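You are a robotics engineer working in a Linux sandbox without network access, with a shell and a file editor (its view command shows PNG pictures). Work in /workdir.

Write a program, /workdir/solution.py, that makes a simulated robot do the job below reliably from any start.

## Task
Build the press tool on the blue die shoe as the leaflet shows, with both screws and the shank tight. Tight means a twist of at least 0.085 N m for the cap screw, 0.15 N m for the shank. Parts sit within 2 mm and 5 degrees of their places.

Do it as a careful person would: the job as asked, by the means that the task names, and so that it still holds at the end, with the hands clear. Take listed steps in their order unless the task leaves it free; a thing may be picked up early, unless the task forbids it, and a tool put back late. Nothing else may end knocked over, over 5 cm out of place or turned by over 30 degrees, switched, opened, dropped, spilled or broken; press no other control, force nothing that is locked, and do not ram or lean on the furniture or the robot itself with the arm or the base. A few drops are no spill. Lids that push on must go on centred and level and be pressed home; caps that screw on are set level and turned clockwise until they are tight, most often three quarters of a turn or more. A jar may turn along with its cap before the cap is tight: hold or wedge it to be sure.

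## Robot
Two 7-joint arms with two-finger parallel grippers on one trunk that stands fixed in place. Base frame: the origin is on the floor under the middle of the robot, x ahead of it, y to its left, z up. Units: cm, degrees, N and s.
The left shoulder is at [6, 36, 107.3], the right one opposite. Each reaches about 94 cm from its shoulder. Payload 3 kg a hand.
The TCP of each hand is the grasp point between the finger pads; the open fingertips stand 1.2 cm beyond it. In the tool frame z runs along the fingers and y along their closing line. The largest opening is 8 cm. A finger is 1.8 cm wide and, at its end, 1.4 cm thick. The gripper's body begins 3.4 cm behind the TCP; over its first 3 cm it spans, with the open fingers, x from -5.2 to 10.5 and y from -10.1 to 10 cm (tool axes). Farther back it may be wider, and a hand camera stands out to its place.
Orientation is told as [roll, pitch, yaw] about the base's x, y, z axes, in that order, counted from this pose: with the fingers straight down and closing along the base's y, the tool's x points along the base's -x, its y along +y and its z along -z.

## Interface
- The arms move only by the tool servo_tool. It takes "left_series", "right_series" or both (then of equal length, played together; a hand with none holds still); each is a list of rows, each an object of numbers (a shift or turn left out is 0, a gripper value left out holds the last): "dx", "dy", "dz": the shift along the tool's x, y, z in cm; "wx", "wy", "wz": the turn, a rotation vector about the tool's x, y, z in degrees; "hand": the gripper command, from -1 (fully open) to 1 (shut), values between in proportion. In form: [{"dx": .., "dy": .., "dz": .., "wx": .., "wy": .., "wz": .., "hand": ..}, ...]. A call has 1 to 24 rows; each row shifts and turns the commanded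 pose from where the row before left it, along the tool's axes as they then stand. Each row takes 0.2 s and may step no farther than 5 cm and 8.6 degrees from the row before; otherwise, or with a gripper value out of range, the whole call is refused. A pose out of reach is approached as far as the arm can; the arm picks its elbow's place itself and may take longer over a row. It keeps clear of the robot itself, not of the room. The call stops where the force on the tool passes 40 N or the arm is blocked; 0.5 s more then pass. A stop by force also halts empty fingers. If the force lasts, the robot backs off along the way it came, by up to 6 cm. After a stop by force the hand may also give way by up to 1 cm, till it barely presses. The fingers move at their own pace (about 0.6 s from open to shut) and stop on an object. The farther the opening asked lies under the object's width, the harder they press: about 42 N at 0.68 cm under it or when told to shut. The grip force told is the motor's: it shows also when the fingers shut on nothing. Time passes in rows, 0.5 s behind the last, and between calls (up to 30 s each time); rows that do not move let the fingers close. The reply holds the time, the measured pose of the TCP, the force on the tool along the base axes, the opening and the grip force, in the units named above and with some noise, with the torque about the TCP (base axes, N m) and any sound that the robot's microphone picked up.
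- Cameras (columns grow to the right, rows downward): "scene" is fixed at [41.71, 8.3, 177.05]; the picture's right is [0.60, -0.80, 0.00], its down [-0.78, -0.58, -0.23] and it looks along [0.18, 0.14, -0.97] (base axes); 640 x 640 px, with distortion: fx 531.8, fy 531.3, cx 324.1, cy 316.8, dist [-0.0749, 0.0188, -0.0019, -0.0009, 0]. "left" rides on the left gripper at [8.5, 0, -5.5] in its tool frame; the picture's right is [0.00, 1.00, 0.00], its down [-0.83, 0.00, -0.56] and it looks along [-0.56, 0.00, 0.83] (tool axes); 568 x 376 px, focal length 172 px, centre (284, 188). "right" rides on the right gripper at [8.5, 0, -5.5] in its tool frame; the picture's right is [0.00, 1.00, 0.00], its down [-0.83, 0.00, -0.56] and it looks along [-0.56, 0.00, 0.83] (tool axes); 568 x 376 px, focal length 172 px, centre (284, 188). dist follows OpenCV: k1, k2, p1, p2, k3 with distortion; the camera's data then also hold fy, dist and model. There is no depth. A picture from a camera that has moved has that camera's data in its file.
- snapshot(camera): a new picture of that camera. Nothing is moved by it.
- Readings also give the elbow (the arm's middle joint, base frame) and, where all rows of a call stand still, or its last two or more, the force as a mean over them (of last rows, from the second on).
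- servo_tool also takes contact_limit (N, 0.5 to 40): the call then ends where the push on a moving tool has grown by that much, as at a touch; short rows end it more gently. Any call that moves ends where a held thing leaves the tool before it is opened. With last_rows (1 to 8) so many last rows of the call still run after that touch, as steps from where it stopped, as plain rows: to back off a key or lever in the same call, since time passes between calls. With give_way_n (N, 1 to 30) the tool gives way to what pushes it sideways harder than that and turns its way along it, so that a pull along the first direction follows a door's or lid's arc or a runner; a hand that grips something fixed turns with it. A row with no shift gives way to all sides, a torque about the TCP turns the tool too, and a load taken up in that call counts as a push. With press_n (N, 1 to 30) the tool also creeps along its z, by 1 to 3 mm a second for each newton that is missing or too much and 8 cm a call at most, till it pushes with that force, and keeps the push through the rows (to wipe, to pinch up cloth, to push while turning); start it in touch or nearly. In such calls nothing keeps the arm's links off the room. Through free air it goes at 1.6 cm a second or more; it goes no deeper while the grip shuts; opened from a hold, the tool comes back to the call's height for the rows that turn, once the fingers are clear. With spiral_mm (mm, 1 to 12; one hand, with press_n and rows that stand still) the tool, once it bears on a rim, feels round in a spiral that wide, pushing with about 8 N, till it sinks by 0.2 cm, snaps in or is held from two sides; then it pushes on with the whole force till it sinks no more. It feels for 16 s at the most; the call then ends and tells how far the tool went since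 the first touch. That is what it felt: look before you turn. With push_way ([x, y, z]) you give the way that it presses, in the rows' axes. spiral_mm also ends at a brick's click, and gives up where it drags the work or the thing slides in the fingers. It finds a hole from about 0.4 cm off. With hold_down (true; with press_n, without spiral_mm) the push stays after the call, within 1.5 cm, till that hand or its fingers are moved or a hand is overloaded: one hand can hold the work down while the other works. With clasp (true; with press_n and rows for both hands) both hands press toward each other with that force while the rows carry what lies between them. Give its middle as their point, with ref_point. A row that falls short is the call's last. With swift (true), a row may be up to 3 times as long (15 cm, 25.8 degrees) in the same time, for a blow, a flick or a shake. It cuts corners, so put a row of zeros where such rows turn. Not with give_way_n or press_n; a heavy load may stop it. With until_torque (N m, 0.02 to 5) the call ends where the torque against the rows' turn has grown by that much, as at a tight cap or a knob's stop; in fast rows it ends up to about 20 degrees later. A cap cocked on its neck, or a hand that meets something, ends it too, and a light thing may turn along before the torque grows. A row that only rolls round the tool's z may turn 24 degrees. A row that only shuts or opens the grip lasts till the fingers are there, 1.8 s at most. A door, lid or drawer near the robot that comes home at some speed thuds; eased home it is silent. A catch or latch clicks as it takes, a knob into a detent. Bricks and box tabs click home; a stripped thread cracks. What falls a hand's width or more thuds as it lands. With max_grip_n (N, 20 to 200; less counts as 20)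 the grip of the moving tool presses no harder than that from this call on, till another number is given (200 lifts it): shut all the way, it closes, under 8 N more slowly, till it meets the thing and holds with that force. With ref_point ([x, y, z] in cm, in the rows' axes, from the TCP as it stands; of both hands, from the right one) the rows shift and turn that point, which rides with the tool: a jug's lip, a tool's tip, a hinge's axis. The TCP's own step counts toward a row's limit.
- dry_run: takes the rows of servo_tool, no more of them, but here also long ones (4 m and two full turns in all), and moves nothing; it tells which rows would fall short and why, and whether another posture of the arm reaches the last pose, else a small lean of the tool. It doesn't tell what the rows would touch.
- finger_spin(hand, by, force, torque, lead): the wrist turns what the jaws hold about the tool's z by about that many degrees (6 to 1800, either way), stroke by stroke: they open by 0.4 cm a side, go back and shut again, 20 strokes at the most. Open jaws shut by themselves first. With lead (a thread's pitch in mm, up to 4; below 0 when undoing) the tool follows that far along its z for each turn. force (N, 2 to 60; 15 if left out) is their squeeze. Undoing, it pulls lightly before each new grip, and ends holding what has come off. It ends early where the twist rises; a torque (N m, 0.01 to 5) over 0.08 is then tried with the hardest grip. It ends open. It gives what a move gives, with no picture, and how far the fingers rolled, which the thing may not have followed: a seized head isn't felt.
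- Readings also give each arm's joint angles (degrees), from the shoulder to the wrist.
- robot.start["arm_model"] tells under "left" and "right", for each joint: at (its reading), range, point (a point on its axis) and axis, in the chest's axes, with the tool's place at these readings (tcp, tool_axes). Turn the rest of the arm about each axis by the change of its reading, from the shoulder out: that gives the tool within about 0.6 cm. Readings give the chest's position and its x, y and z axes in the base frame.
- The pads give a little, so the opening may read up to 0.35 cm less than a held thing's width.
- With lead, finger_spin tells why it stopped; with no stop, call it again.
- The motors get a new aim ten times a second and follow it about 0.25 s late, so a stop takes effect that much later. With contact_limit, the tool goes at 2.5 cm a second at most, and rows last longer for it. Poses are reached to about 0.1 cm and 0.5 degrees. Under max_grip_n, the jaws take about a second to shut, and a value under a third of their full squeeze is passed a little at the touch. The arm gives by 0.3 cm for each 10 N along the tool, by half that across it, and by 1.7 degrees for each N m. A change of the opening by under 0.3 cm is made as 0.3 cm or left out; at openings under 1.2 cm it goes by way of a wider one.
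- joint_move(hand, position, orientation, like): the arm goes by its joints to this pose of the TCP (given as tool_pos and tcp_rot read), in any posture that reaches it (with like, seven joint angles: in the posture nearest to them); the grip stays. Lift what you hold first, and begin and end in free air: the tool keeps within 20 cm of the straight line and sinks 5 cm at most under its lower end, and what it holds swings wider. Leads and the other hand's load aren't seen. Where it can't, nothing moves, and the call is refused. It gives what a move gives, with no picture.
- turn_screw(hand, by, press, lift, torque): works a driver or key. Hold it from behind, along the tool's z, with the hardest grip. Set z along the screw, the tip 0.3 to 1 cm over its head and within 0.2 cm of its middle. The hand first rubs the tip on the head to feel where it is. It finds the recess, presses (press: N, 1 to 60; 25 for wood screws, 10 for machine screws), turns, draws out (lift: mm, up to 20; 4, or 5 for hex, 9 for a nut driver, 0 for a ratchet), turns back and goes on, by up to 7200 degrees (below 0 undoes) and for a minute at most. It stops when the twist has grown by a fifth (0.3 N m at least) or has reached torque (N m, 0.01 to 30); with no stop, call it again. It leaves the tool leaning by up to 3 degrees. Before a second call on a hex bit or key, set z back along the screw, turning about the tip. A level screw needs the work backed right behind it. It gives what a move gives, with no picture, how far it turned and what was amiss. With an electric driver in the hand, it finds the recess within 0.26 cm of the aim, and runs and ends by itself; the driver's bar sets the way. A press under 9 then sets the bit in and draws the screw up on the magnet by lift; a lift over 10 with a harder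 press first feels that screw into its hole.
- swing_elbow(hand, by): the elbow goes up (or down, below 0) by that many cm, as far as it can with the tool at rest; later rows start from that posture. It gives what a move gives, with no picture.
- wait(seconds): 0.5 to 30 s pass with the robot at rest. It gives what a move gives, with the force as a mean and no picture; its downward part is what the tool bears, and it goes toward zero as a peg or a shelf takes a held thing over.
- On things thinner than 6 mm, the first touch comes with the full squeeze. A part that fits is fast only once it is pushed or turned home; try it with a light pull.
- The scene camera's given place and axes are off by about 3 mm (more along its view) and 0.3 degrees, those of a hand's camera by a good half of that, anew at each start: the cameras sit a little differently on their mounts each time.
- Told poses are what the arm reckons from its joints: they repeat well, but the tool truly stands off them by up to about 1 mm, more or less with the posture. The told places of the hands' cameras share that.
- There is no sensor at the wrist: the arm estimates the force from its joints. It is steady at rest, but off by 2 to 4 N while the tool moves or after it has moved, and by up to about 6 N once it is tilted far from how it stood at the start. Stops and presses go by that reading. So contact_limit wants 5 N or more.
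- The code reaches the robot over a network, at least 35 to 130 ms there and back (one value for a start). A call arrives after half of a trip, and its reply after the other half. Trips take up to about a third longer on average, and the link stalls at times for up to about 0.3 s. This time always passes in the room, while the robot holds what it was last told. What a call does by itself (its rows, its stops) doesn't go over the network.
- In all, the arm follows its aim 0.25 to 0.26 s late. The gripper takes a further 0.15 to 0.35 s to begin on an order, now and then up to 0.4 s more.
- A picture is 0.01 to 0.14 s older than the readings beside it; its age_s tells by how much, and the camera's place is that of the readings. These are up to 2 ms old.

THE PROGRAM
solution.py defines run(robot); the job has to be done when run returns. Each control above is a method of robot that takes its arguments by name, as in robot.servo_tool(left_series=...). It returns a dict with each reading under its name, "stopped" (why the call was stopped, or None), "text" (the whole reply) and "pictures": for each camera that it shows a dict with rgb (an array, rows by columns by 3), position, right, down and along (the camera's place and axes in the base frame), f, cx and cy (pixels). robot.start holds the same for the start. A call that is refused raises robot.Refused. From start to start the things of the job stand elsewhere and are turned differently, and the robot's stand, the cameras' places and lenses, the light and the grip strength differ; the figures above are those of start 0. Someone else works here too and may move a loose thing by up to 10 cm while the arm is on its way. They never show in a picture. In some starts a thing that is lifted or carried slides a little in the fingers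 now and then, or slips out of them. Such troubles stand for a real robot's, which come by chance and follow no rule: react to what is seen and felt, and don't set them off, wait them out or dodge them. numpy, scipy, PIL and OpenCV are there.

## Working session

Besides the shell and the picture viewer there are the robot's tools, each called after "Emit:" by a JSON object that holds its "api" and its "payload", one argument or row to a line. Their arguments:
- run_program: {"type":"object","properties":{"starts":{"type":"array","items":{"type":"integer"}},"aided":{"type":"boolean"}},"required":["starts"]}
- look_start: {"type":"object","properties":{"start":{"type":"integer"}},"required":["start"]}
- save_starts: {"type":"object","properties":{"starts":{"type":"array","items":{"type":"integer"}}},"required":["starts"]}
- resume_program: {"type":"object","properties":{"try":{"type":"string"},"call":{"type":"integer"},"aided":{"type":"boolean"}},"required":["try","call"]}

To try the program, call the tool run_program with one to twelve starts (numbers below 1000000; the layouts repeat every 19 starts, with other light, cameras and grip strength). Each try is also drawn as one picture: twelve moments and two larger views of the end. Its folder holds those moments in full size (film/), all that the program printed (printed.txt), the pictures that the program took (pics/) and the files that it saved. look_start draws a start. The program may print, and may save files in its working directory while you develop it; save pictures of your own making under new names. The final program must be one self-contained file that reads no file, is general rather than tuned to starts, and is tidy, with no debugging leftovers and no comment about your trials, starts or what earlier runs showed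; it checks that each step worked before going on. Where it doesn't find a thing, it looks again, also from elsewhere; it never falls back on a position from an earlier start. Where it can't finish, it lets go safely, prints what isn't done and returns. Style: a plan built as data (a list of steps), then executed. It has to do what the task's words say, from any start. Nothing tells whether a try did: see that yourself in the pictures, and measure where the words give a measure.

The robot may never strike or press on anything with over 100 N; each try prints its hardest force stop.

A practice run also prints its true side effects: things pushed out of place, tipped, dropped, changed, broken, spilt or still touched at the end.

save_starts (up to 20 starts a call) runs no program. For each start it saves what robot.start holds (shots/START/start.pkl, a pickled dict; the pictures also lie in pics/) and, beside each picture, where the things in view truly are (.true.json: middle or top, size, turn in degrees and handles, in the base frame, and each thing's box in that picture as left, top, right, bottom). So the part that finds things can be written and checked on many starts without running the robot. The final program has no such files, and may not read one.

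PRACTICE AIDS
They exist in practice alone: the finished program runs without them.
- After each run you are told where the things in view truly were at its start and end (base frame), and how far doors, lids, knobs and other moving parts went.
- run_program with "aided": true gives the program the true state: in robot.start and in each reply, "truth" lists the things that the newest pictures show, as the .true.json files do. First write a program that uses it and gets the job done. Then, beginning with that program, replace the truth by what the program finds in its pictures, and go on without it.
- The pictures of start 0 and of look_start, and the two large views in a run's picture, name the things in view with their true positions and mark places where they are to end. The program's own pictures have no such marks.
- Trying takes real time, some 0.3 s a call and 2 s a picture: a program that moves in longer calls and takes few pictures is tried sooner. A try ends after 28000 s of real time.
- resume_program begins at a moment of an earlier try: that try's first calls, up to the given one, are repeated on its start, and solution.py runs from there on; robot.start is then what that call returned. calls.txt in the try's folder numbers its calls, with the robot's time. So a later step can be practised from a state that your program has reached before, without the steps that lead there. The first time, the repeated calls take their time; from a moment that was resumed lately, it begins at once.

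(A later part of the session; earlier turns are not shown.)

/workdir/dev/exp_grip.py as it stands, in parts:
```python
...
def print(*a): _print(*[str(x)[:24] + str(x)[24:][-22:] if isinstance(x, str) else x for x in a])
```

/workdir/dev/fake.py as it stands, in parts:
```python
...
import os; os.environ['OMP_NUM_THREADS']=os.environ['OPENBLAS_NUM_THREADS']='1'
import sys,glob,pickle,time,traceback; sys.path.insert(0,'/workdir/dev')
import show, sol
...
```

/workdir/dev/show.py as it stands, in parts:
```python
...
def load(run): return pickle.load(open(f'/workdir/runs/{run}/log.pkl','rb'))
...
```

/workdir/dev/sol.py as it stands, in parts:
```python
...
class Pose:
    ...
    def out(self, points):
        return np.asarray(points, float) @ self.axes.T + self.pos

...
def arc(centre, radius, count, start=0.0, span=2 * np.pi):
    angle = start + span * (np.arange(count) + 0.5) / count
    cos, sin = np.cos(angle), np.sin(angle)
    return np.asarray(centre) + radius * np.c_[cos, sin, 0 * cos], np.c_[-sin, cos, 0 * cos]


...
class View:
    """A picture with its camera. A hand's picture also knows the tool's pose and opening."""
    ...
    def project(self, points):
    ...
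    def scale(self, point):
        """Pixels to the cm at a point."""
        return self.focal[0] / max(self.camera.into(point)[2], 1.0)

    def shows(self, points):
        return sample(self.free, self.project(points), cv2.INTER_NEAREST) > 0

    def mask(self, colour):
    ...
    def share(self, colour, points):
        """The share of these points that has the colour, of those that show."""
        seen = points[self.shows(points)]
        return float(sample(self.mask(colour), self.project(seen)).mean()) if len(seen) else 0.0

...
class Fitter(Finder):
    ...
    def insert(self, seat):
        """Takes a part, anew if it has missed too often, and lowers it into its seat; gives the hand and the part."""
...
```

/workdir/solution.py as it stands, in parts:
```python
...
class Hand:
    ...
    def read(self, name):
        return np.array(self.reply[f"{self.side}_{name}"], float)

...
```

Emit:
{"api": "run_program", "payload": {
  "starts": [140,141,142,143,144,145,146,147,148,149],
  "aided": false
}}

```text
start 140: the program ran to its end; ended at 1977 s after 1217 calls; force stops 0; side effects: none; picture: runs/041_start140/film.png
truly, at the start (base frame, cm): guide pillar middle [56.2, 31.6, 79.3], turned -115.0 degrees; die bush middle [52.9, 10.0, 75.1], turned 76.0 degrees; die spring middle [69.8, 6.6, 75.5], turned 34.0 degrees; punch middle [54.3, 27.6, 77.3], turned -115.0 degrees; guide pillar middle [51.9, 33.7, 79.3], turned -115.0 degrees; die bush middle [54.3, 1.1, 75.1], turned -19.0 degrees; die spring middle [49.5, -1.9, 75.5], turned 17.0 degrees; punch middle [49.9, 29.6, 77.3], turned -115.0 degrees; stripper plate middle [48.1, -18.4, 75.8], turned -108.0 degrees; punch plate middle [54.9, -20.6, 76.0], turned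 -108.0 degrees; clamp bridge middle [61.7, -22.9, 76.3], turned -108.0 degrees; cap screw middle [52.6, 24.0, 76.7], turned -115.0 degrees; cap screw middle [48.2, 26.0, 76.7], turned -115.0 degrees; shank middle [48.3, 20.4, 77.6], turned -115.0 degrees; white tool block middle [50.8, 25.9, 75.3], turned -115.0 degrees; wooden rest middle [54.9, -20.6, 74.7], turned -108.0 degrees
truly, at the end (base frame, cm): guide pillar middle [61.1, -4.2, 79.0], turned -146.0 degrees; die spring middle [61.0, -4.2, 80.0], turned 79.0 degrees; punch middle [61.1, 3.5, 80.7], turned -142.0 degrees; guide pillar middle [61.0, 8.2, 79.0], turned -146.0 degrees; die spring middle [61.0, 8.2, 80.0], turned 66.0 degrees; punch middle [61.1, 0.5, 80.8], turned -142.0 degrees; stripper plate middle [61.0, 2.0, 78.1], turned -89.0 degrees; punch plate middle [61.1, 2.0, 82.1], turned -90.0 degrees; clamp bridge middle [61.0, 2.0, 83.6], turned -90.0 degrees; cap screw middle [61.1, -1.7, 83.6], turned 177.0 degrees; cap screw middle [61.1, 5.7, 83.6], turned -166.0 degrees; shank middle [61.0, 2.0, 85.6], turned -127.0 degrees; wooden rest middle [54.9, -20.6, 74.7], turned -108.0 degrees; hex driver middle [83.4, -24.3, 80.9], turned -108.0 degrees; driver stand middle [83.4, -24.4, 76.0], turned -108.0 degrees; white tool block middle [50.8, 25.9, 75.3], turned -115.0 degrees
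put in the left die bush: the left arm did not get there: stopped in row 3 (left hand): the held thing left the tool
put in the left die bush: the die bush is no longer where it was
put in the left die bush: the left arm did not get there: stopped in row 12 (left hand): the held thing left the tool
put in the left die bush: the die bush is nowhere to be seen
put in the stripper plate: the right arm did not get there: stopped in row 3 (right hand): the held thing left the tool
put in the clamp bridge: the clamp bridge does not go in
The press tool is built.

start 141: the program ran to its end; ended at 1571 s after 924 calls; force stops 0; side effects: none; picture: runs/041_start141/film.png
truly, at the start (base frame, cm): guide pillar middle [54.7, 20.8, 79.3], turned -109.0 degrees; die bush middle [60.0, 19.6, 75.1], turned -100.0 degrees; die spring middle [51.5, 37.3, 75.5], turned -32.0 degrees; punch middle [53.2, 16.6, 77.3], turned -109.0 degrees; guide pillar middle [50.2, 22.4, 79.3], turned -109.0 degrees; die bush middle [65.0, 32.3, 75.1], turned -153.0 degrees; die spring middle [42.8, 30.3, 75.5], turned -42.0 degrees; punch middle [48.7, 18.2, 77.3], turned -109.0 degrees; stripper plate middle [51.8, -26.4, 75.8], turned -101.0 degrees; punch plate middle [58.9, -27.9, 76.0], turned -101.0 degrees; clamp bridge middle [66.0, -29.3, 76.3], turned -101.0 degrees; cap screw middle [51.9, 12.8, 76.7], turned -109.0 degrees; cap screw middle [47.4, 14.4, 76.7], turned -109.0 degrees; shank middle [48.0, 8.9, 77.6], turned -109.0 degrees; hex driver middle [74.5, -11.8, 80.9], turned -63.0 degrees; wooden rest middle [58.9, -27.9, 74.7], turned -101.0 degrees
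truly, at the end (base frame, cm): guide pillar middle [61.0, -4.2, 79.0], turned -124.0 degrees; die spring middle [61.1, 8.2, 80.0], turned -63.0 degrees; guide pillar middle [61.0, 8.2, 79.0], turned -124.0 degrees; die spring middle [61.0, -4.2, 80.0], turned -73.0 degrees; stripper plate middle [61.0, 2.0, 78.1], turned -90.0 degrees; punch plate middle [61.0, 2.0, 82.1], turned -90.0 degrees; clamp bridge middle [61.0, 2.0, 83.6], turned -90.0 degrees; cap screw middle [61.1, 5.7, 83.6], turned -165.0 degrees; cap screw middle [61.0, -1.7, 83.6], turned -159.0 degrees; shank middle [61.0, 2.0, 85.6], turned -138.0 degrees; wooden rest middle [58.9, -27.9, 74.7], turned -101.0 degrees; new wheel middle [60.0, 67.0, 75.6], turned -90.0 degrees; hex driver middle [74.5, -11.8, 80.9], turned -63.0 degrees; wheel guard middle [65.0, 88.0, 85.6], turned -90.0 degrees; driver stand middle [74.6, -11.6, 76.0], turned -63.0 degrees
put in the punch plate: the right arm did not get there: stopped in row 4 (right hand): the held thing left the tool
put in the clamp bridge: the clamp bridge does not go in
put in the clamp bridge: the clamp bridge does not go in
The press tool is built.

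start 142: the program ran to its end; ended at 1730 s after 1048 calls; force stops 0; side effects: none; picture: runs/041_start142/film.png
truly, at the start (base frame, cm): guide pillar middle [54.9, 16.7, 79.3], turned -87.0 degrees; die bush middle [55.4, -7.7, 75.1], turned -20.0 degrees; die spring middle [60.6, 30.5, 75.5], turned -170.0 degrees; punch middle [55.2, 12.2, 77.3], turned -87.0 degrees; guide pillar middle [50.1, 16.5, 79.3], turned -87.0 degrees; die bush middle [75.1, -3.1, 75.1], turned 143.0 degrees; die spring middle [62.0, 2.6, 75.5], turned -152.0 degrees; punch middle [50.4, 12.0, 77.3], turned -87.0 degrees; stripper plate middle [52.6, -42.4, 75.8], turned -83.0 degrees; punch plate middle [59.7, -41.5, 76.0], turned -83.0 degrees; clamp bridge middle [66.9, -40.6, 76.3], turned -83.0 degrees; cap screw middle [55.4, 8.3, 76.7], turned -87.0 degrees; cap screw middle [50.6, 8.0, 76.7], turned -87.0 degrees; shank middle [53.3, 3.1, 77.6], turned -87.0 degrees; hex driver middle [77.3, -35.6, 80.9], turned -122.0 degrees; driver stand middle [77.5, -35.7, 76.0], turned -122.0 degrees
truly, at the end (base frame, cm): guide pillar middle [66.0, -19.2, 79.0], turned -124.0 degrees; die spring middle [66.0, -6.8, 80.0], turned 160.0 degrees; guide pillar middle [66.0, -6.8, 79.0], turned -124.0 degrees; die spring middle [66.0, -19.2, 80.0], turned 138.0 degrees; stripper plate middle [66.0, -13.0, 78.1], turned -89.0 degrees; punch plate middle [66.0, -13.0, 82.1], turned -90.0 degrees; clamp bridge middle [66.0, -13.0, 83.6], turned -90.0 degrees; cap screw middle [66.0, -16.7, 83.6], turned -136.0 degrees; cap screw middle [66.0, -9.3, 83.6], turned -124.0 degrees; shank middle [66.0, -13.0, 85.6], turned -97.0 degrees; wheel guard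 middle [70.0, 73.0, 85.6], turned -90.0 degrees; new wheel middle [65.0, 52.0, 75.6], turned -90.0 degrees; wooden rest middle [59.7, -41.5, 74.7], turned -83.0 degrees; worn wheel middle [70.0, 73.0, 83.0], turned -90.0 degrees; hex driver middle [77.8, -35.7, 80.9], turned -122.0 degrees; driver stand middle [77.5, -35.7, 76.0], turned -122.0 degrees
put in the left die bush: the left arm did not get there: stopped in row 15 (left hand): the held thing left the tool
put in the left die bush: the die bush is no longer where it was
put in the right die bush: the die bush does not go in
put in the right die bush: the die bush does not go in
put in the right die bush: the die bush does not go in
The press tool is built.

start 143: the program ran to its end; ended at 1539 s after 891 calls; force stops 0; side effects: none; picture: runs/041_start143/film.png
truly, at the start (base frame, cm): guide pillar middle [76.3, 28.8, 79.3], turned -121.0 degrees; die bush middle [87.1, -14.8, 75.1], turned -84.0 degrees; die spring middle [79.7, 7.8, 75.5], turned -120.0 degrees; punch middle [74.0, 24.9, 77.3], turned -121.0 degrees; guide pillar middle [72.2, 31.3, 79.3], turned -121.0 degrees; die bush middle [70.6, 6.4, 75.1], turned -142.0 degrees; die spring middle [61.4, 0.3, 75.5], turned 16.0 degrees; punch middle [69.9, 27.4, 77.3], turned -121.0 degrees; stripper plate middle [61.2, -27.5, 75.8], turned -93.0 degrees; punch plate middle [68.4, -27.9, 76.0], turned -93.0 degrees; clamp bridge middle [75.6, -28.3, 76.3], turned -93.0 degrees; cap screw middle [71.9, 21.5, 76.7], turned -121.0 degrees; cap screw middle [67.8, 24.0, 76.7], turned -121.0 degrees; shank middle [67.3, 18.5, 77.6], turned -121.0 degrees; wooden rest middle [68.4, -27.9, 74.7], turned -93.0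 degrees; white tool block middle [70.4, 23.6, 75.3], turned -121.0 degrees
truly, at the end (base frame, cm): guide pillar middle [71.0, -1.8, 79.0], turned -146.0 degrees; die spring middle [71.0, -14.2, 80.0], turned -110.0 degrees; guide pillar middle [71.0, -14.2, 79.0], turned -101.0 degrees; die spring middle [71.0, -1.8, 80.0], turned -14.0 degrees; stripper plate middle [71.0, -8.0, 78.1], turned -89.0 degrees; punch plate middle [71.0, -8.0, 82.1], turned -90.0 degrees; clamp bridge middle [71.0, -8.0, 83.6], turned -90.0 degrees; cap screw middle [70.9, -4.3, 83.6], turned -170.0 degrees; cap screw middle [71.0, -11.7, 83.6], turned -164.0 degrees; shank middle [71.0, -8.0, 85.6], turned -137.0 degrees; new wheel middle [70.0, 57.0, 75.6], turned -90.0 degrees; hex driver middle [85.9, -37.4, 80.9], turned -99.0 degrees; wooden rest middle [68.4, -27.9, 74.7], turned -93.0 degrees; driver stand middle [85.9, -37.4, 76.0], turned -99.0 degrees
The press tool is built.

start 144: the program ran to its end; ended at 1615 s after 926 calls; force stops 0; side effects: none; picture: runs/041_start144/film.png
truly, at the start (base frame, cm): guide pillar middle [69.5, 39.9, 79.3], turned -74.0 degrees; die bush middle [75.2, -4.7, 75.1], turned -127.0 degrees; die spring middle [49.1, 8.8, 75.5], turned 61.0 degrees; punch middle [70.7, 35.5, 77.3], turned -74.0 degrees; guide pillar middle [64.9, 38.5, 79.3], turned -74.0 degrees; die bush middle [54.2, 16.8, 75.1], turned -138.0 degrees; die spring middle [49.7, 32.1, 75.5], turned 51.0 degrees; punch middle [66.1, 34.2, 77.3], turned -74.0 degrees; stripper plate middle [52.3, -18.7, 75.8], turned -100.0 degrees; punch plate middle [59.4, -19.9, 76.0], turned -100.0 degrees; clamp bridge middle [66.5,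 -21.2, 76.3], turned -100.0 degrees; cap screw middle [71.9, 31.7, 76.7], turned -74.0 degrees; cap screw middle [67.3, 30.4, 76.7], turned -74.0 degrees; shank middle [71.0, 26.2, 77.6], turned -74.0 degrees; wooden rest middle [59.4, -19.9, 74.7], turned -100.0 degrees; white tool block middle [69.3, 32.0, 75.3], turned -74.0 degrees
truly, at the end (base frame, cm): guide pillar middle [66.0, 8.2, 79.0], turned -101.0 degrees; die spring middle [66.0, -4.2, 80.0], turned 41.0 degrees; guide pillar middle [66.0, -4.2, 79.0], turned -101.0 degrees; die spring middle [66.0, 8.2, 80.0], turned 31.0 degrees; stripper plate middle [66.0, 2.0, 78.1], turned -89.0 degrees; punch plate middle [66.0, 2.0, 82.1], turned -90.0 degrees; clamp bridge middle [66.0, 2.0, 83.6], turned -90.0 degrees; cap screw middle [66.0, -1.7, 83.6], turned -134.0 degrees; cap screw middle [66.0, 5.7, 83.6], turned -123.0 degrees; shank middle [66.0, 2.0, 85.6], turned -100.0 degrees; new wheel middle [65.0, 67.0, 75.6], turned -90.0 degrees; hex driver middle [80.5, -22.4, 80.9], turned -58.0 degrees; wooden rest middle [59.4, -19.9, 74.7], turned -100.0 degrees; driver stand middle [80.5, -22.3, 76.0], turned -59.0 degrees; wheel guard middle [70.0, 88.0, 85.6], turned -90.0 degrees; white tool block middle [69.3, 32.0, 75.3], turned -74.0 degrees
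put in the left die bush: the left arm did not get there: stopped in row 4 (left hand): the held thing left the tool
put in the shank: the left arm did not get there: stopped in row 4 (left hand): the held thing left the tool
The press tool is built.

start 145: the program ran to its end; ended at 1468 s after 875 calls; force stops 0; side effects: none; picture: runs/041_start145/film.png
truly, at the start (base frame, cm): guide pillar middle [73.3, 40.9, 79.3], turned -108.0 degrees; die bush middle [54.9, 11.6, 75.1], turned -100.0 degrees; die spring middle [80.7, 9.2, 75.5], turned 126.0 degrees; punch middle [71.9, 36.6, 77.3], turned -108.0 degrees; guide pillar middle [68.7, 42.4, 79.3], turned -108.0 degrees; die bush middle [82.3, -2.5, 75.1], turned -123.0 degrees; die spring middle [65.4, 21.0, 75.5], turned 25.0 degrees; punch middle [67.3, 38.1, 77.3], turned -108.0 degrees; stripper plate middle [59.1, -14.3, 75.8], turned -90.0 degrees; punch plate middle [66.3, -14.2, 76.0], turned -90.0 degrees; clamp bridge middle [73.5, -14.2, 76.3], turned -90.0 degrees; cap screw middle [70.6, 32.8, 76.7], turned -108.0 degrees; cap screw middle [66.0, 34.3, 76.7], turned -108.0 degrees; shank middle [66.8, 28.8, 77.6], turned -108.0 degrees; white tool block middle [68.6, 34.5, 75.3], turned -108.0 degrees; wooden rest middle [66.3, -14.2, 74.7], turned -90.0 degrees
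truly, at the end (base frame, cm): guide pillar middle [71.0, 0.8, 79.0], turned -146.0 degrees; die spring middle [71.0, 0.7, 80.0], turned -165.0 degrees; guide pillar middle [71.0, 13.2, 79.0], turned -124.0 degrees; die spring middle [71.0, 13.2, 80.0], turned 25.0 degrees; stripper plate middle [71.0, 7.0, 78.1], turned -90.0 degrees; punch plate middle [70.9, 6.9, 82.1], turned -90.0 degrees; clamp bridge middle [70.9, 7.0, 83.6], turned -90.0 degrees; cap screw middle [70.9, 10.6, 83.6], turned -153.0 degrees; cap screw middle [70.9, 3.2, 83.6], turned -163.0 degrees; shank middle [70.9, 7.0, 85.6], turned -128.0 degrees; wooden rest middle [66.3, -14.2, 74.7], turned -90.0 degrees; new wheel middle [70.0, 72.0, 75.6], turned -90.0 degrees; white tool block middle [68.6, 34.5, 75.3], turned -108.0 degrees; hex driver middle [86.6, -10.8, 80.9], turned -97.0 degrees
The press tool is built.

start 146: the program ran to its end; ended at 1646 s after 930 calls; force stops 0; side effects: none; picture: runs/041_start146/film.png
truly, at the start (base frame, cm): guide pillar middle [82.2, 31.5, 79.3], turned -89.0 degrees; die bush middle [90.9, 20.9, 75.1], turned -96.0 degrees; die spring middle [82.8, 37.4, 75.5], turned 61.0 degrees; punch middle [82.3, 27.0, 77.3], turned -89.0 degrees; guide pillar middle [77.4, 31.4, 79.3], turned -89.0 degrees; die bush middle [69.3, 2.6, 75.1], turned -149.0 degrees; die spring middle [68.4, -14.7, 75.5], turned 6.0 degrees; punch middle [77.5, 26.9, 77.3], turned -89.0 degrees; stripper plate middle [65.9, -30.7, 75.8], turned -104.0 degrees; punch plate middle [72.9, -32.5, 76.0], turned -104.0 degrees; clamp bridge middle [79.8, -34.3, 76.3], turned -104.0 degrees; cap screw middle [82.3, 23.0, 76.7], turned -89.0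 degrees; cap screw middle [77.5, 22.9, 76.7], turned -89.0 degrees; shank middle [80.0, 18.0, 77.6], turned -89.0 degrees; wooden rest middle [72.9, -32.5, 74.7], turned -104.0 degrees; white tool block middle [79.9, 24.0, 75.3], turned -89.0 degrees
truly, at the end (base frame, cm): guide pillar middle [76.0, -9.2, 79.0], turned -79.0 degrees; die spring middle [76.0, 3.2, 80.0], turned 72.0 degrees; guide pillar middle [76.0, 3.2, 79.0], turned -101.0 degrees; die spring middle [76.0, -9.2, 80.0], turned 16.0 degrees; stripper plate middle [76.0, -3.0, 78.1], turned -89.0 degrees; punch plate middle [76.0, -3.0, 82.1], turned -90.0 degrees; clamp bridge middle [76.0, -3.0, 83.6], turned -90.0 degrees; cap screw middle [76.0, -6.7, 83.6], turned -75.0 degrees; cap screw middle [76.0, 0.7, 83.6], turned -134.0 degrees; shank middle [76.0, -3.0, 85.6], turned -97.0 degrees; wooden rest middle [72.9, -32.5, 74.7], turned -104.0 degrees; new wheel middle [75.0, 62.0, 75.6], turned -90.0 degrees
The press tool is built.

start 147: the program ran to its end; ended at 1842 s after 1062 calls; force stops 0; side effects: none; picture: runs/041_start147/film.png
truly, at the start (base frame, cm): guide pillar middle [78.0, 39.6, 79.3], turned -99.0 degrees; die bush middle [68.5, 1.4, 75.1], turned 61.0 degrees; die spring middle [89.8, 23.7, 75.5], turned 80.0 degrees; punch middle [77.3, 35.2, 77.3], turned -99.0 degrees; guide pillar middle [73.3, 40.4, 79.3], turned -99.0 degrees; die bush middle [85.9, 0.0, 75.1], turned -60.0 degrees; die spring middle [66.7, -3.7, 75.5], turned -1.0 degrees; punch middle [72.6, 35.9, 77.3], turned -99.0 degrees; stripper plate middle [66.8, -21.4, 75.8], turned -61.0 degrees; punch plate middle [73.1, -17.9, 76.0], turned -61.0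 degrees; clamp bridge middle [79.3, -14.4, 76.3], turned -61.0 degrees; cap screw middle [76.7, 31.2, 76.7], turned -99.0 degrees; cap screw middle [72.0, 32.0, 76.7], turned -99.0 degrees; shank middle [73.6, 26.7, 77.6], turned -99.0 degrees; wooden rest middle [73.1, -17.9, 74.7], turned -61.0 degrees; white tool block middle [74.5, 32.6, 75.3], turned -99.0 degrees
truly, at the end (base frame, cm): guide pillar middle [76.0, 0.8, 79.0], turned -124.0 degrees; die spring middle [76.0, 13.2, 80.0], turned -24.0 degrees; guide pillar middle [76.0, 13.2, 79.0], turned -124.0 degrees; die spring middle [76.0, 0.8, 80.0], turned 6.0 degrees; stripper plate middle [76.0, 7.0, 78.1], turned -89.0 degrees; punch plate middle [76.0, 7.0, 82.1], turned -90.0 degrees; clamp bridge middle [76.0, 7.0, 83.6], turned -90.0 degrees; cap screw middle [76.0, 10.7, 83.6], turned -148.0 degrees; cap screw middle [76.0, 3.3, 83.6], turned -154.0 degrees; shank middle [76.0, 7.0, 85.6], turned -117.0 degrees; wooden rest middle [73.1, -17.9, 74.7], turned -61.0 degrees; new wheel middle [75.0, 72.0, 75.6], turned -90.0 degrees; hex driver middle [90.6, -20.3, 80.9], turned 112.0 degrees; white tool block middle [74.5, 32.6, 75.3], turned -99.0 degrees
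fetch each far die spring: the left arm did not get there: stopped in row 7 (left hand): the held thing left the tool
put the hex driver back: the right arm did not get there: stopped in row 11 (right hand): the held thing left the tool
put the hex driver back: the hex driver is not in its stand
The press tool is built.

start 148: the program ran to its end; ended at 1502 s after 874 calls; force stops 0; side effects: none; picture: runs/041_start148/film.png
truly, at the start (base frame, cm): guide pillar middle [51.0, 23.5, 79.3], turned -89.0 degrees; die bush middle [77.0, -2.9, 75.1], turned 8.0 degrees; die spring middle [76.1, 13.7, 75.5], turned -78.0 degrees; punch middle [51.1, 19.0, 77.3], turned -89.0 degrees; guide pillar middle [46.2, 23.4, 79.3], turned -89.0 degrees; die bush middle [73.1, 3.8, 75.1], turned 91.0 degrees; die spring middle [61.0, 3.8, 75.5], turned 106.0 degrees; punch middle [46.3, 18.9, 77.3], turned -89.0 degrees; stripper plate middle [47.6, -30.2, 75.8], turned -82.0 degrees; punch plate middle [54.7, -29.2, 76.0], turned -82.0 degrees; clamp bridge middle [61.8, -28.2, 76.3], turned -82.0 degrees; cap screw middle [51.2, 15.0, 76.7], turned -89.0 degrees; cap screw middle [46.4, 14.9, 76.7], turned -89.0 degrees; shank middle [48.9, 10.0, 77.6], turned -89.0 degrees; white tool block middle [48.8, 16.0, 75.3], turned -89.0 degrees; wooden rest middle [54.7, -29.2, 74.7], turned -82.0 degrees
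truly, at the end (base frame, cm): guide pillar middle [56.0, -1.8, 79.0], turned -124.0 degrees; die spring middle [56.0, -14.2, 80.0], turned -119.0 degrees; guide pillar middle [56.1, -14.2, 79.0], turned -124.0 degrees; die spring middle [56.0, -1.8, 80.0], turned 107.0 degrees; stripper plate middle [56.0, -8.0, 78.1], turned -89.0 degrees; punch plate middle [56.0, -8.0, 82.1], turned -90.0 degrees; clamp bridge middle [56.0, -8.0, 83.6], turned -90.0 degrees; cap screw middle [56.0, -4.3, 83.6], turned -130.0 degrees; cap screw middle [56.0, -11.7, 83.6], turned -141.0 degrees; shank middle [56.0, -8.0, 85.6], turned -107.0 degrees; hex driver middle [57.8, -42.4, 80.9], turned -82.0 degrees; driver stand middle [58.1, -42.3, 76.0], turned -82.0 degrees; new wheel middle [55.0, 57.0, 75.6], turned -90.0 degrees; wheel guard middle [60.0, 78.0, 85.6], turned -90.0 degrees; wooden rest middle [54.7, -29.2, 74.7], turned -82.0 degrees
The press tool is built.

start 149: the program ran to its end; ended at 1506 s after 877 calls; force stops 0; side effects: none; picture: runs/041_start149/film.png
truly, at the start (base frame, cm): guide pillar middle [66.2, 32.6, 79.3], turned -93.0 degrees; die bush middle [80.7, 8.7, 75.1], turned -176.0 degrees; die spring middle [82.4, 13.4, 75.5], turned 145.0 degrees; punch middle [66.0, 28.1, 77.3], turned -93.0 degrees; guide pillar middle [61.4, 32.8, 79.3], turned -93.0 degrees; die bush middle [57.0, 10.6, 75.1], turned -156.0 degrees; die spring middle [74.3, 30.4, 75.5], turned 111.0 degrees; punch middle [61.2, 28.3, 77.3], turned -93.0 degrees; stripper plate middle [61.6, -21.8, 75.8], turned -78.0 degrees; punch plate middle [68.7, -20.2, 76.0], turned -78.0 degrees; clamp bridge middle [75.7, -18.7, 76.3], turned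 -78.0 degrees; cap screw middle [65.8, 24.1, 76.7], turned -93.0 degrees; cap screw middle [61.0, 24.3, 76.7], turned -93.0 degrees; shank middle [63.2, 19.2, 77.6], turned -93.0 degrees; wooden rest middle [68.7, -20.2, 74.7], turned -78.0 degrees; white tool block middle [63.4, 25.2, 75.3], turned -93.0 degrees
truly, at the end (base frame, cm): guide pillar middle [71.0, -4.2, 79.0], turned -124.0 degrees; die spring middle [71.0, -4.2, 80.0], turned 84.0 degrees; guide pillar middle [71.0, 8.2, 79.0], turned -101.0 degrees; die spring middle [71.0, 8.2, 80.0], turned 71.0 degrees; stripper plate middle [71.0, 2.0, 78.1], turned -89.0 degrees; punch plate middle [71.0, 1.9, 82.1], turned -90.0 degrees; clamp bridge middle [71.0, 2.0, 83.6], turned -90.0 degrees; cap screw middle [71.0, 5.6, 83.6], turned -143.0 degrees; cap screw middle [71.0, -1.8, 83.6], turned -160.0 degrees; shank middle [71.0, 2.0, 85.6], turned -97.0 degrees; wooden rest middle [68.7, -20.2, 74.7], turned -78.0 degrees; hex driver middle [88.0, -28.2, 80.9], turned -82.0 degrees; driver stand middle [87.8, -28.3, 76.0], turned -82.0 degrees; white tool block middle [63.5, 25.2, 75.3], turned -92.0 degrees
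The press tool is built.
```

```bash
cd /workdir; cat dev/pv.py; ls runs/041_start140 runs/041_start140/film; ls runs/041_start140/pics | wc -l; sed -n 1,3p runs/041_start140/calls.txt | cut -c1-300
```

```text
# pv.py run list from to | pv.py run out cols scale crop|- n..  : pictures of a run without log
import json,glob,sys,cv2,numpy as np
F={int(f.split('/')[-1].split('_')[0]):f for f in glob.glob('/workdir/runs/%s/pics/*.json'%sys.argv[1]) if 'true' not in f}
if sys.argv[2]=='list':
    o=[]
    for n in sorted(F):
        if int(sys.argv[3])<=n<=int(sys.argv[4]):
            j=json.load(open(F[n])); p,a,d=(np.array(j[k]) for k in ('position','along','down')); z=.83*a-.56*d; x=-.56*a-.83*d
            o.append('%d%s:%d,%d,%d'%(n,F[n].split('_')[-1][0],*np.round(p-8.5*x+5.5*z)))
    print(' '.join(o))
else:
    cols,sc=int(sys.argv[3]),float(sys.argv[4]); I=[]
    for n in sys.argv[6:]:
        im=cv2.imread(F[int(n)][:-4]+'png')
        if sys.argv[5]!='-': x0,y0,x1,y1=map(int,sys.argv[5].split(',')); im=im[y0:y1,x0:x1]
        im=cv2.resize(im,None,fx=sc,fy=sc,interpolation=cv2.INTER_CUBIC); cv2.putText(im,n,(3,14),0,.5,(0,255,255)); I.append(im)
    I+=[I[0]*0]*(-len(I)%cols); cv2.imwrite(sys.argv[2],np.vstack([np.hstack(I[i:i+cols]) for i in range(0,len(I),cols)]))
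runs/041_start140:
calls.txt
film
film.png
pics
printed.txt
solution.py

runs/041_start140/film:
00_0s.png
01_48s.png
02_98s.png
03_195s.png
04_298s.png
05_461s.png
06_643s.png
07_795s.png
08_980s.png
09_1337s.png
10_1648s.png
11_1977s.png
508
1 1.0 s servo_tool
2 2.1 s joint_move
3 4.3 s servo_tool
```

View /workdir/runs/041_start140/film.png

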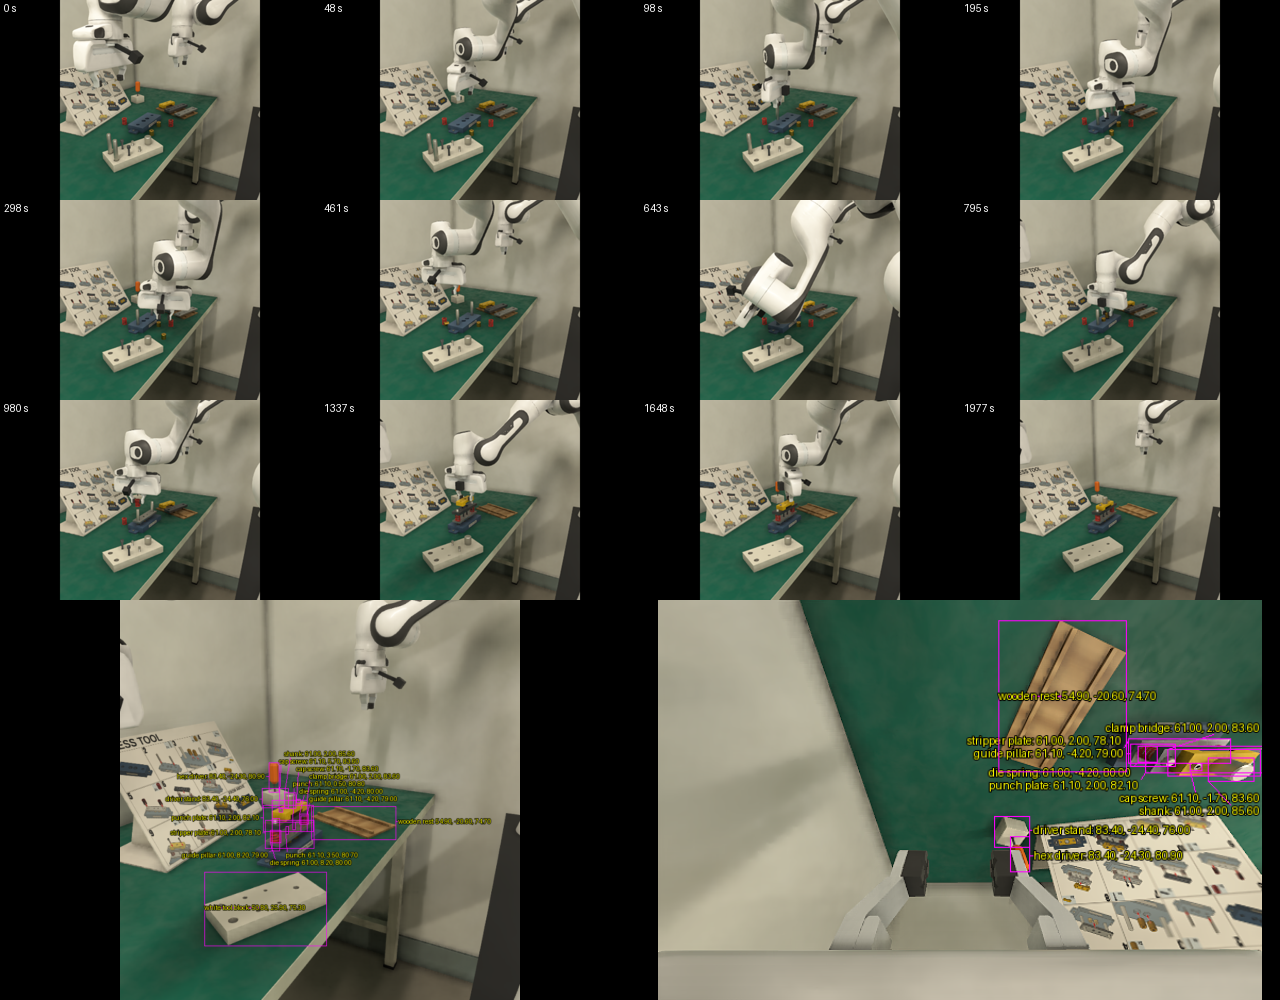

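```bash
cd /workdir && cat > dev/hidden.py <<'EOF'
# hidden.py out run:x,y ... : last close views of the bushes and the punches, and the last close view of the tool
import json,glob,sys; sys.path.insert(0,'/workdir/dev')
from sol import *
cols=[]
for a in sys.argv[2:]:
    run,xy=a.split(':'); x,y=map(float,xy.split(','))
    F=sorted((f for f in glob.glob('/workdir/runs/%s/pics/*.json'%run) if 'true' not in f and 'scene' not in f),key=lambda f:int(f.split('/')[-1].split('_')[0]))
    V=[]
    for f in F:
        j=json.load(open(f)); p=np.array(j['position'])
        if np.linalg.norm(p-[x,y,80])>22: continue
        j['rgb']=cv2.imread(f[:-4]+'png')[...,::-1]; v=View(j); v.n=f.split('/')[-1].split('_')[0]
        if v.shows(np.array([[x,y,79.]])).all(): V.append(v)
    ring=lambda z,r:np.vstack([arc((x,y+s*1.5,z),r,8)[0] for s in(-1,1)])
    yellow=[i for i,v in enumerate(V) if v.share('yellow',np.array([[x+d,y+s*2.7,84.5] for s in(-1,1) for d in(-1,0,1)]))>.8 and v.share('red',np.array([[x,y,80.]]))<2]
    b=[i for i,v in enumerate(V) if v.share('brass',ring(77.7,.7))>.7 and v.share('blue',np.array([[x,y+s*3.8,76.4] for s in(-1,1)]))>.4 and v.share('yellow',np.array([[x+d,y+s*2.7,84.5] for s in(-1,1) for d in(-1,0,1)]))<.3][-1]
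    p=[i for i in yellow if i>b][0]
    p=[i for i in range(b,p) if V[i].mask('yellow')[100:300,200:370].mean()<.01][-1]
    ims=[]
    for v,z in ((V[b],77.5),(V[p],82.5),(V[-1],83)):
        c=v.project(np.array([[x,y,z]]))[0]; r=8*v.scale(np.array([x,y,z])); s=150/r
        im=cv2.warpAffine(v.rgb.astype(np.uint8),np.array([[s,0,150-s*c[0]],[0,s,150-s*c[1]]]),(300,300),flags=cv2.INTER_CUBIC)[40:260]
        cv2.putText(im,run[-3:]+' '+v.n,(3,14),0,.5,(255,255,0)); ims.append(im)
    cols.append(np.vstack(ims))
cols+=[cols[0]*0]*(-len(cols)%5)
cv2.imwrite(sys.argv[1],np.vstack([np.hstack(cols[i:i+5]) for i in range(0,len(cols),5)])[...,::-1])
EOF
python3 dev/hidden.py /tmp/h.png 041_start140:61,2 041_start141:61,2 041_start142:66,-13 041_start143:71,-8 041_start144:66,2 041_start145:71,7 041_start146:76,-3 041_start147:76,7 041_start148:56,-8 041_start149:71,2
```

```text
(no output)
```

View /tmp/h.png

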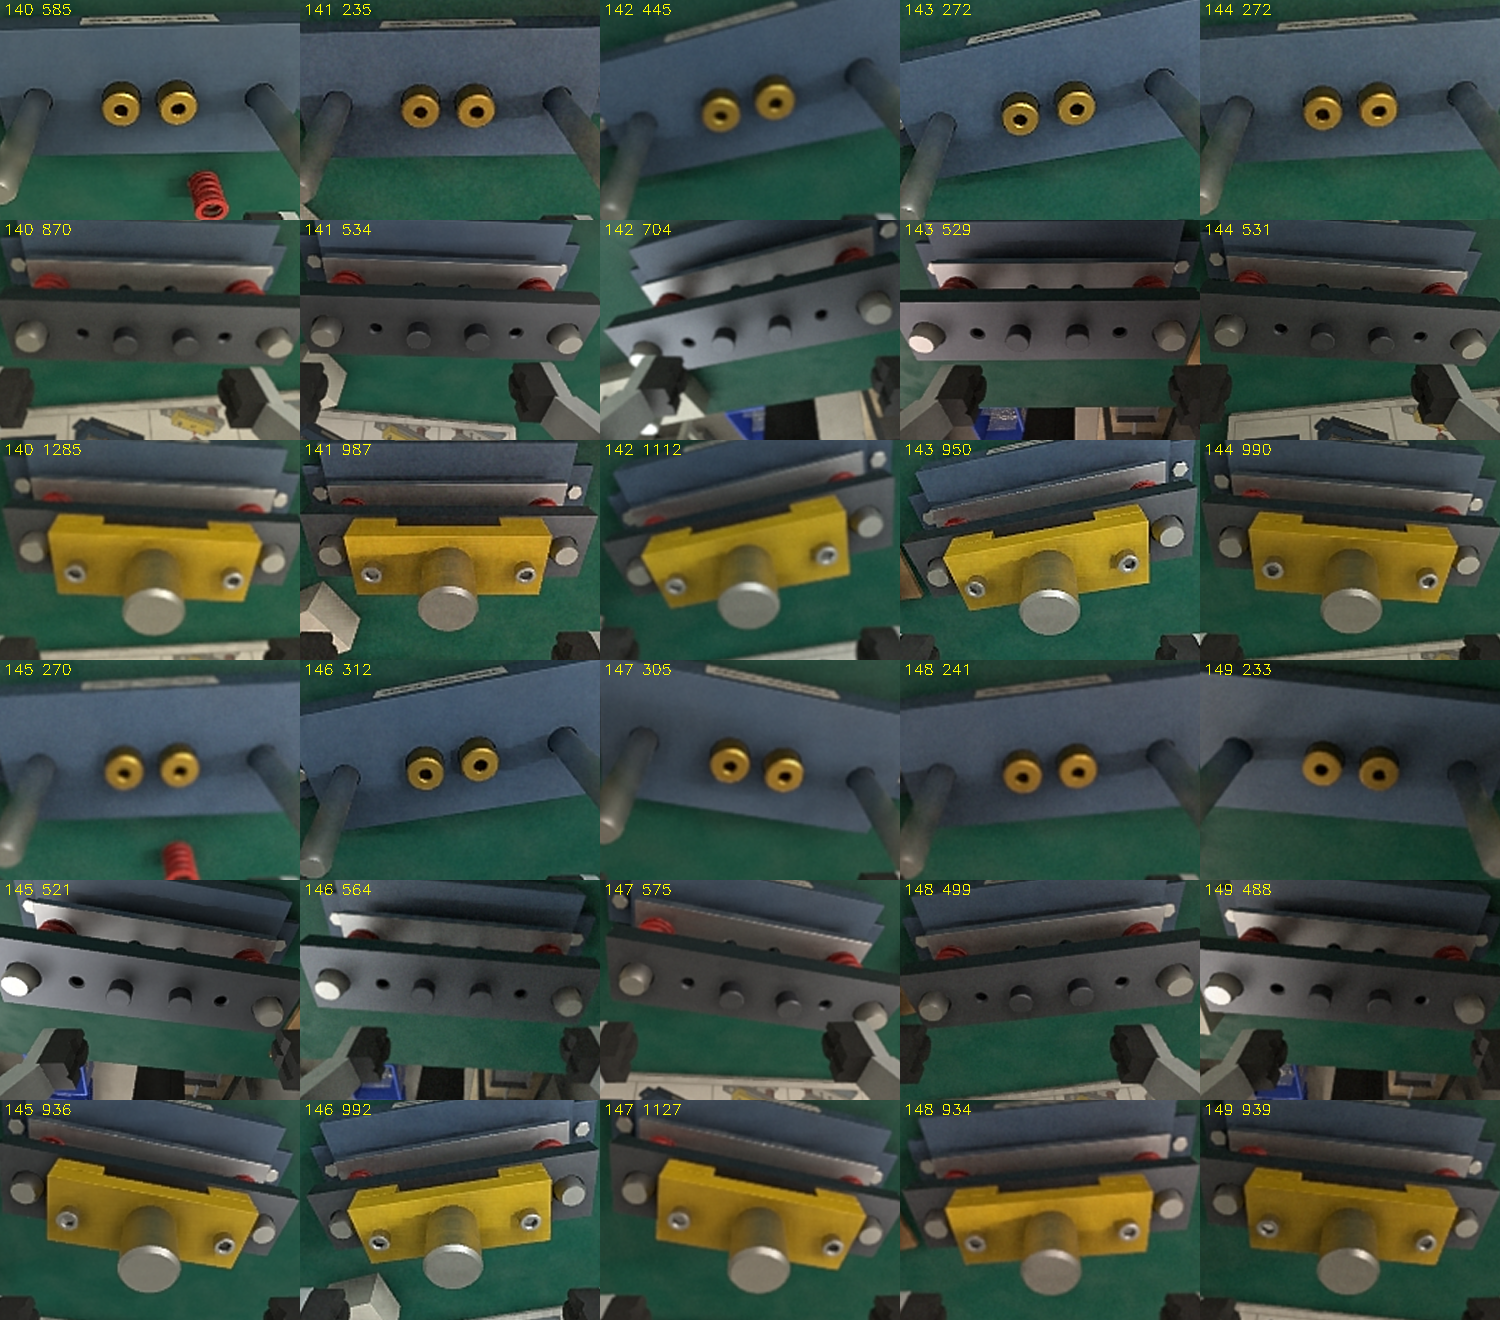

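```bash
cd /workdir && ls -d runs/*_start{13,32,51,70,108,127,146} 2>/dev/null; python3 - <<'EOF'
import sys,glob,os; sys.path.insert(0,'/workdir/dev')
from show import *
for r in sorted(glob.glob('/workdir/runs/0[23]*_start13')+glob.glob('/workdir/runs/*_start32')):
    if not os.path.exists(r+'/log.pkl'): continue
    d=load(os.path.basename(r)); out=[]; last={}
    for n in sorted(d['views']):
        for t in d['views'][n]['truth'] or []:
            if t['name'].endswith('cap screw') and t['centre'][2]>83 and t['centre'][2]<84.6 and abs(t['centre'][0]-76)<.3:
                key=round(t['centre'][1]); val=(t['centre'][2],[v for k,v in t.items() if 'turn' in k or 'yaw' in k])
                if last.get(key)!=val: out.append((n,key,val)); last[key]=val
    print(r,out)
EOF
python3 dev/pv.py 041_start146 list 590 900 | cut -c1-1500; grep -c . runs/041_start146/calls.txt; sed -n '700,702p' runs/041_start146/calls.txt
```

```text
runs/005_start13
runs/019_start13
runs/021_start32
runs/022_start32
runs/023_start32
runs/028_start108
runs/034_start127
runs/039_start70
runs/040_start70
runs/041_start146
/workdir/runs/021_start32 []
/workdir/runs/022_start32 []
/workdir/runs/023_start32 [(686, 1, (84.2, [-100.0])), (718, -7, (84.2, [-55.0])), (718, 0, (84.2, [-100.0])), (758, -7, (84.2, [-56.0])), (758, 1, (83.6, [-118.0])), (790, -7, (83.6, [-73.0])), (790, 0, (83.6, [-118.0])), (849, -7, (83.6, [-74.0])), (849, 0, (83.6, [-137.0])), (888, -7, (83.6, [-90.0])), (888, 1, (83.6, [-137.0])), (936, -7, (83.6, [-89.0])), (959, -7, (83.6, [-90.0])), (959, 1, (83.6, [-138.0])), (1005, -7, (83.6, [-87.0])), (1005, 1, (83.6, [-135.0]))]
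601r:76,-3,88 604r:76,-3,88 610l:78,23,86 613l:78,23,82 616l:78,23,82 619l:78,23,81 626l:76,1,90 630l:76,1,90 641l:76,1,89 644l:76,1,89 648l:82,23,86 651l:82,23,83 654l:82,23,83 657l:82,23,81 665l:76,-7,91 668l:76,-7,91 679l:75,-6,89 682l:75,-6,89 688r:76,-3,90 691r:76,-3,90 698l:76,1,90 722l:76,1,89 725l:76,1,89 732r:76,-7,90 757r:76,-7,89 760r:76,-7,89 769r:92,-15,94 772r:92,-16,92 775r:92,-16,92 779r:92,-16,89 786r:76,1,98 789r:76,1,98 823r:76,-7,98 826r:76,-7,98 861r:92,-16,91 864r:92,-16,91 876r:92,-16,89 882l:80,18,87 885l:80,18,83 888l:80,18,83 891l:80,18,82 898l:76,-3,91
930
700 1281.9 s dry_run
701 1282.0 s dry_run
702 1282.1 s dry_run
```

```bash
cd /workdir && cmp solution.py bak/solution_041.py && python3 - <<'EOF'
import ast,re,collections
s=open('solution.py').read(); t=ast.parse(s)
names=collections.Counter(re.findall(r'[A-Za-z_]\w*',s))
defs=[n.name for n in ast.walk(t) if isinstance(n,(ast.FunctionDef,ast.ClassDef))]
defs+=[x.id for n in t.body if isinstance(n,ast.Assign) for tg in n.targets for x in ast.walk(tg) if isinstance(x,ast.Name)]
defs+=[a.asname or a.name for n in t.body if isinstance(n,(ast.Import,ast.ImportFrom)) for a in n.names]
print('unused',[d for d in defs if names[d]<2])
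for f in ast.walk(t):
    if isinstance(f,ast.FunctionDef):
        st={x.id for x in ast.walk(f) if isinstance(x,ast.Name) and isinstance(x.ctx,ast.Store)}|{a.arg for a in f.args.args}
        ld={x.id for x in ast.walk(f) if isinstance(x,ast.Name) and isinstance(x.ctx,ast.Load)}
        u=st-ld-{'_','self'}
        if u: print(f.name,u)
EOF
grep -nE "open\(|pickle|imwrite|truth|print\(|sleep|TODO|debug" solution.py; grep -nE '#|"""' solution.py | grep -iE "trial|\bruns?\b|start [0-9]|earlier|practice|seed"; sed -n 1,400p src/c_vision.py | grep -nE '^\s*(def |class |#|""")' | cut -c1-140 | head -90
```

```text
unused ['__matmul__', '__str__']
2148:            print(f"{name}: {trouble}")
2158:            print("Not done:", "; ".join(name for name, *_ in PLAN[number:-1] or PLAN[-1:]))
2160:    print("The press tool is built.")
684:        """How well an edge runs along each bit of the part's outline that shows, off the known edges."""
698:    """Whether a bush or spring that should stand has edges that run the wrong way for it."""
3:# -------------------------------------------------------------------------------------------------------------- seeing
5:# The edges of a finger that its camera sees: two ends (tool frame, y from the pad's face), number of points.
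12:def finger_boxes(opening):
13:    """The fingers as (lowest corner, highest corner) in the tool frame."""
20:def box_points(low, high, spacing=99.0):
25:def finger_outline(opening):
30:def sample(image, pixels, how=cv2.INTER_LINEAR):
38:class View:
39:    """A picture with its camera. A hand's picture also knows the tool's pose and opening."""
41:    def __init__(self, picture, hand=None):
58:    def remount(self, mount):
61:    def from_tool(self):
62:        """The same view, in the tool frame."""
67:    def cover(self, points, mask=None):
68:        """Leaves what lies behind the hull of these points out of a mask, or out of all measuring."""
74:    def project(self, points):
86:    def at_height(self, pixels, z):
92:    def scale(self, point):
93:        """Pixels to the cm at a point."""
96:    def shows(self, points):
99:    def mask(self, colour):
114:    def share(self, colour, points):
115:        """The share of these points that has the colour, of those that show."""
119:    def normals(self, points, tangents):
124:    def edges(self, points, tangents, reach, masked=True):
125:        """For each model point the nearest strong edge across it: pixel, normal and weight."""
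140:def seen_outline(view, kind, pose, others=(), model=outline):
141:    """The part's edges in the base frame, without those that other things hide."""
149:def edge_score(views, kind, pose, shifts, others=()):
150:    """How well a part's outline lies on the pictures' edges, for each of the shifts."""
164:def search(views, kind, pose, spread, turns=(0,), others=()):
165:    """Lays the part's outline on the pictures' edges, by level shifts and by turns about its middle."""
174:def refine(views, kind, pose, slack, start=None, others=(), frame=None):
175:    """Fits a part's pose to the edges in the views; gives it with the share of edges that agree.
179:    """
185:    def posed(x):
190:    def misses(x):
217:class Chart:
218:    """A grid over the bench, on which pictures are laid as if seen from straight above."""
220:    def __init__(self, low=(36, -80), high=(112, 72), cell=0.33):
224:    def points(self, z):
227:    def paint(self, views, colour, z):
228:        """For each cell, in how many views it has the colour and in how many it shows."""
233:    def matches(self, image, pattern, size, yaws, apart, most):
234:        """The best places and turns for pattern(x, y), a function that gives weights."""
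246:def find_boxes(views, kind, foot, chart, most=3):
247:    """Poses of level box-shaped parts of this kind with their foot at that height, best first."""
248:    def pattern(x, y):
268:def find_blobs(views, kind):
269:    """Where patches of a small part's colour and size put its foot on the bench, surest first."""
297:def find_leaflets(views, chart):
298:    """The middle of the lower edge of each leaflet; its y points to where the leaflet leans."""
299:    def pattern(x, y):
314:def leaflet_skin(pose):
```

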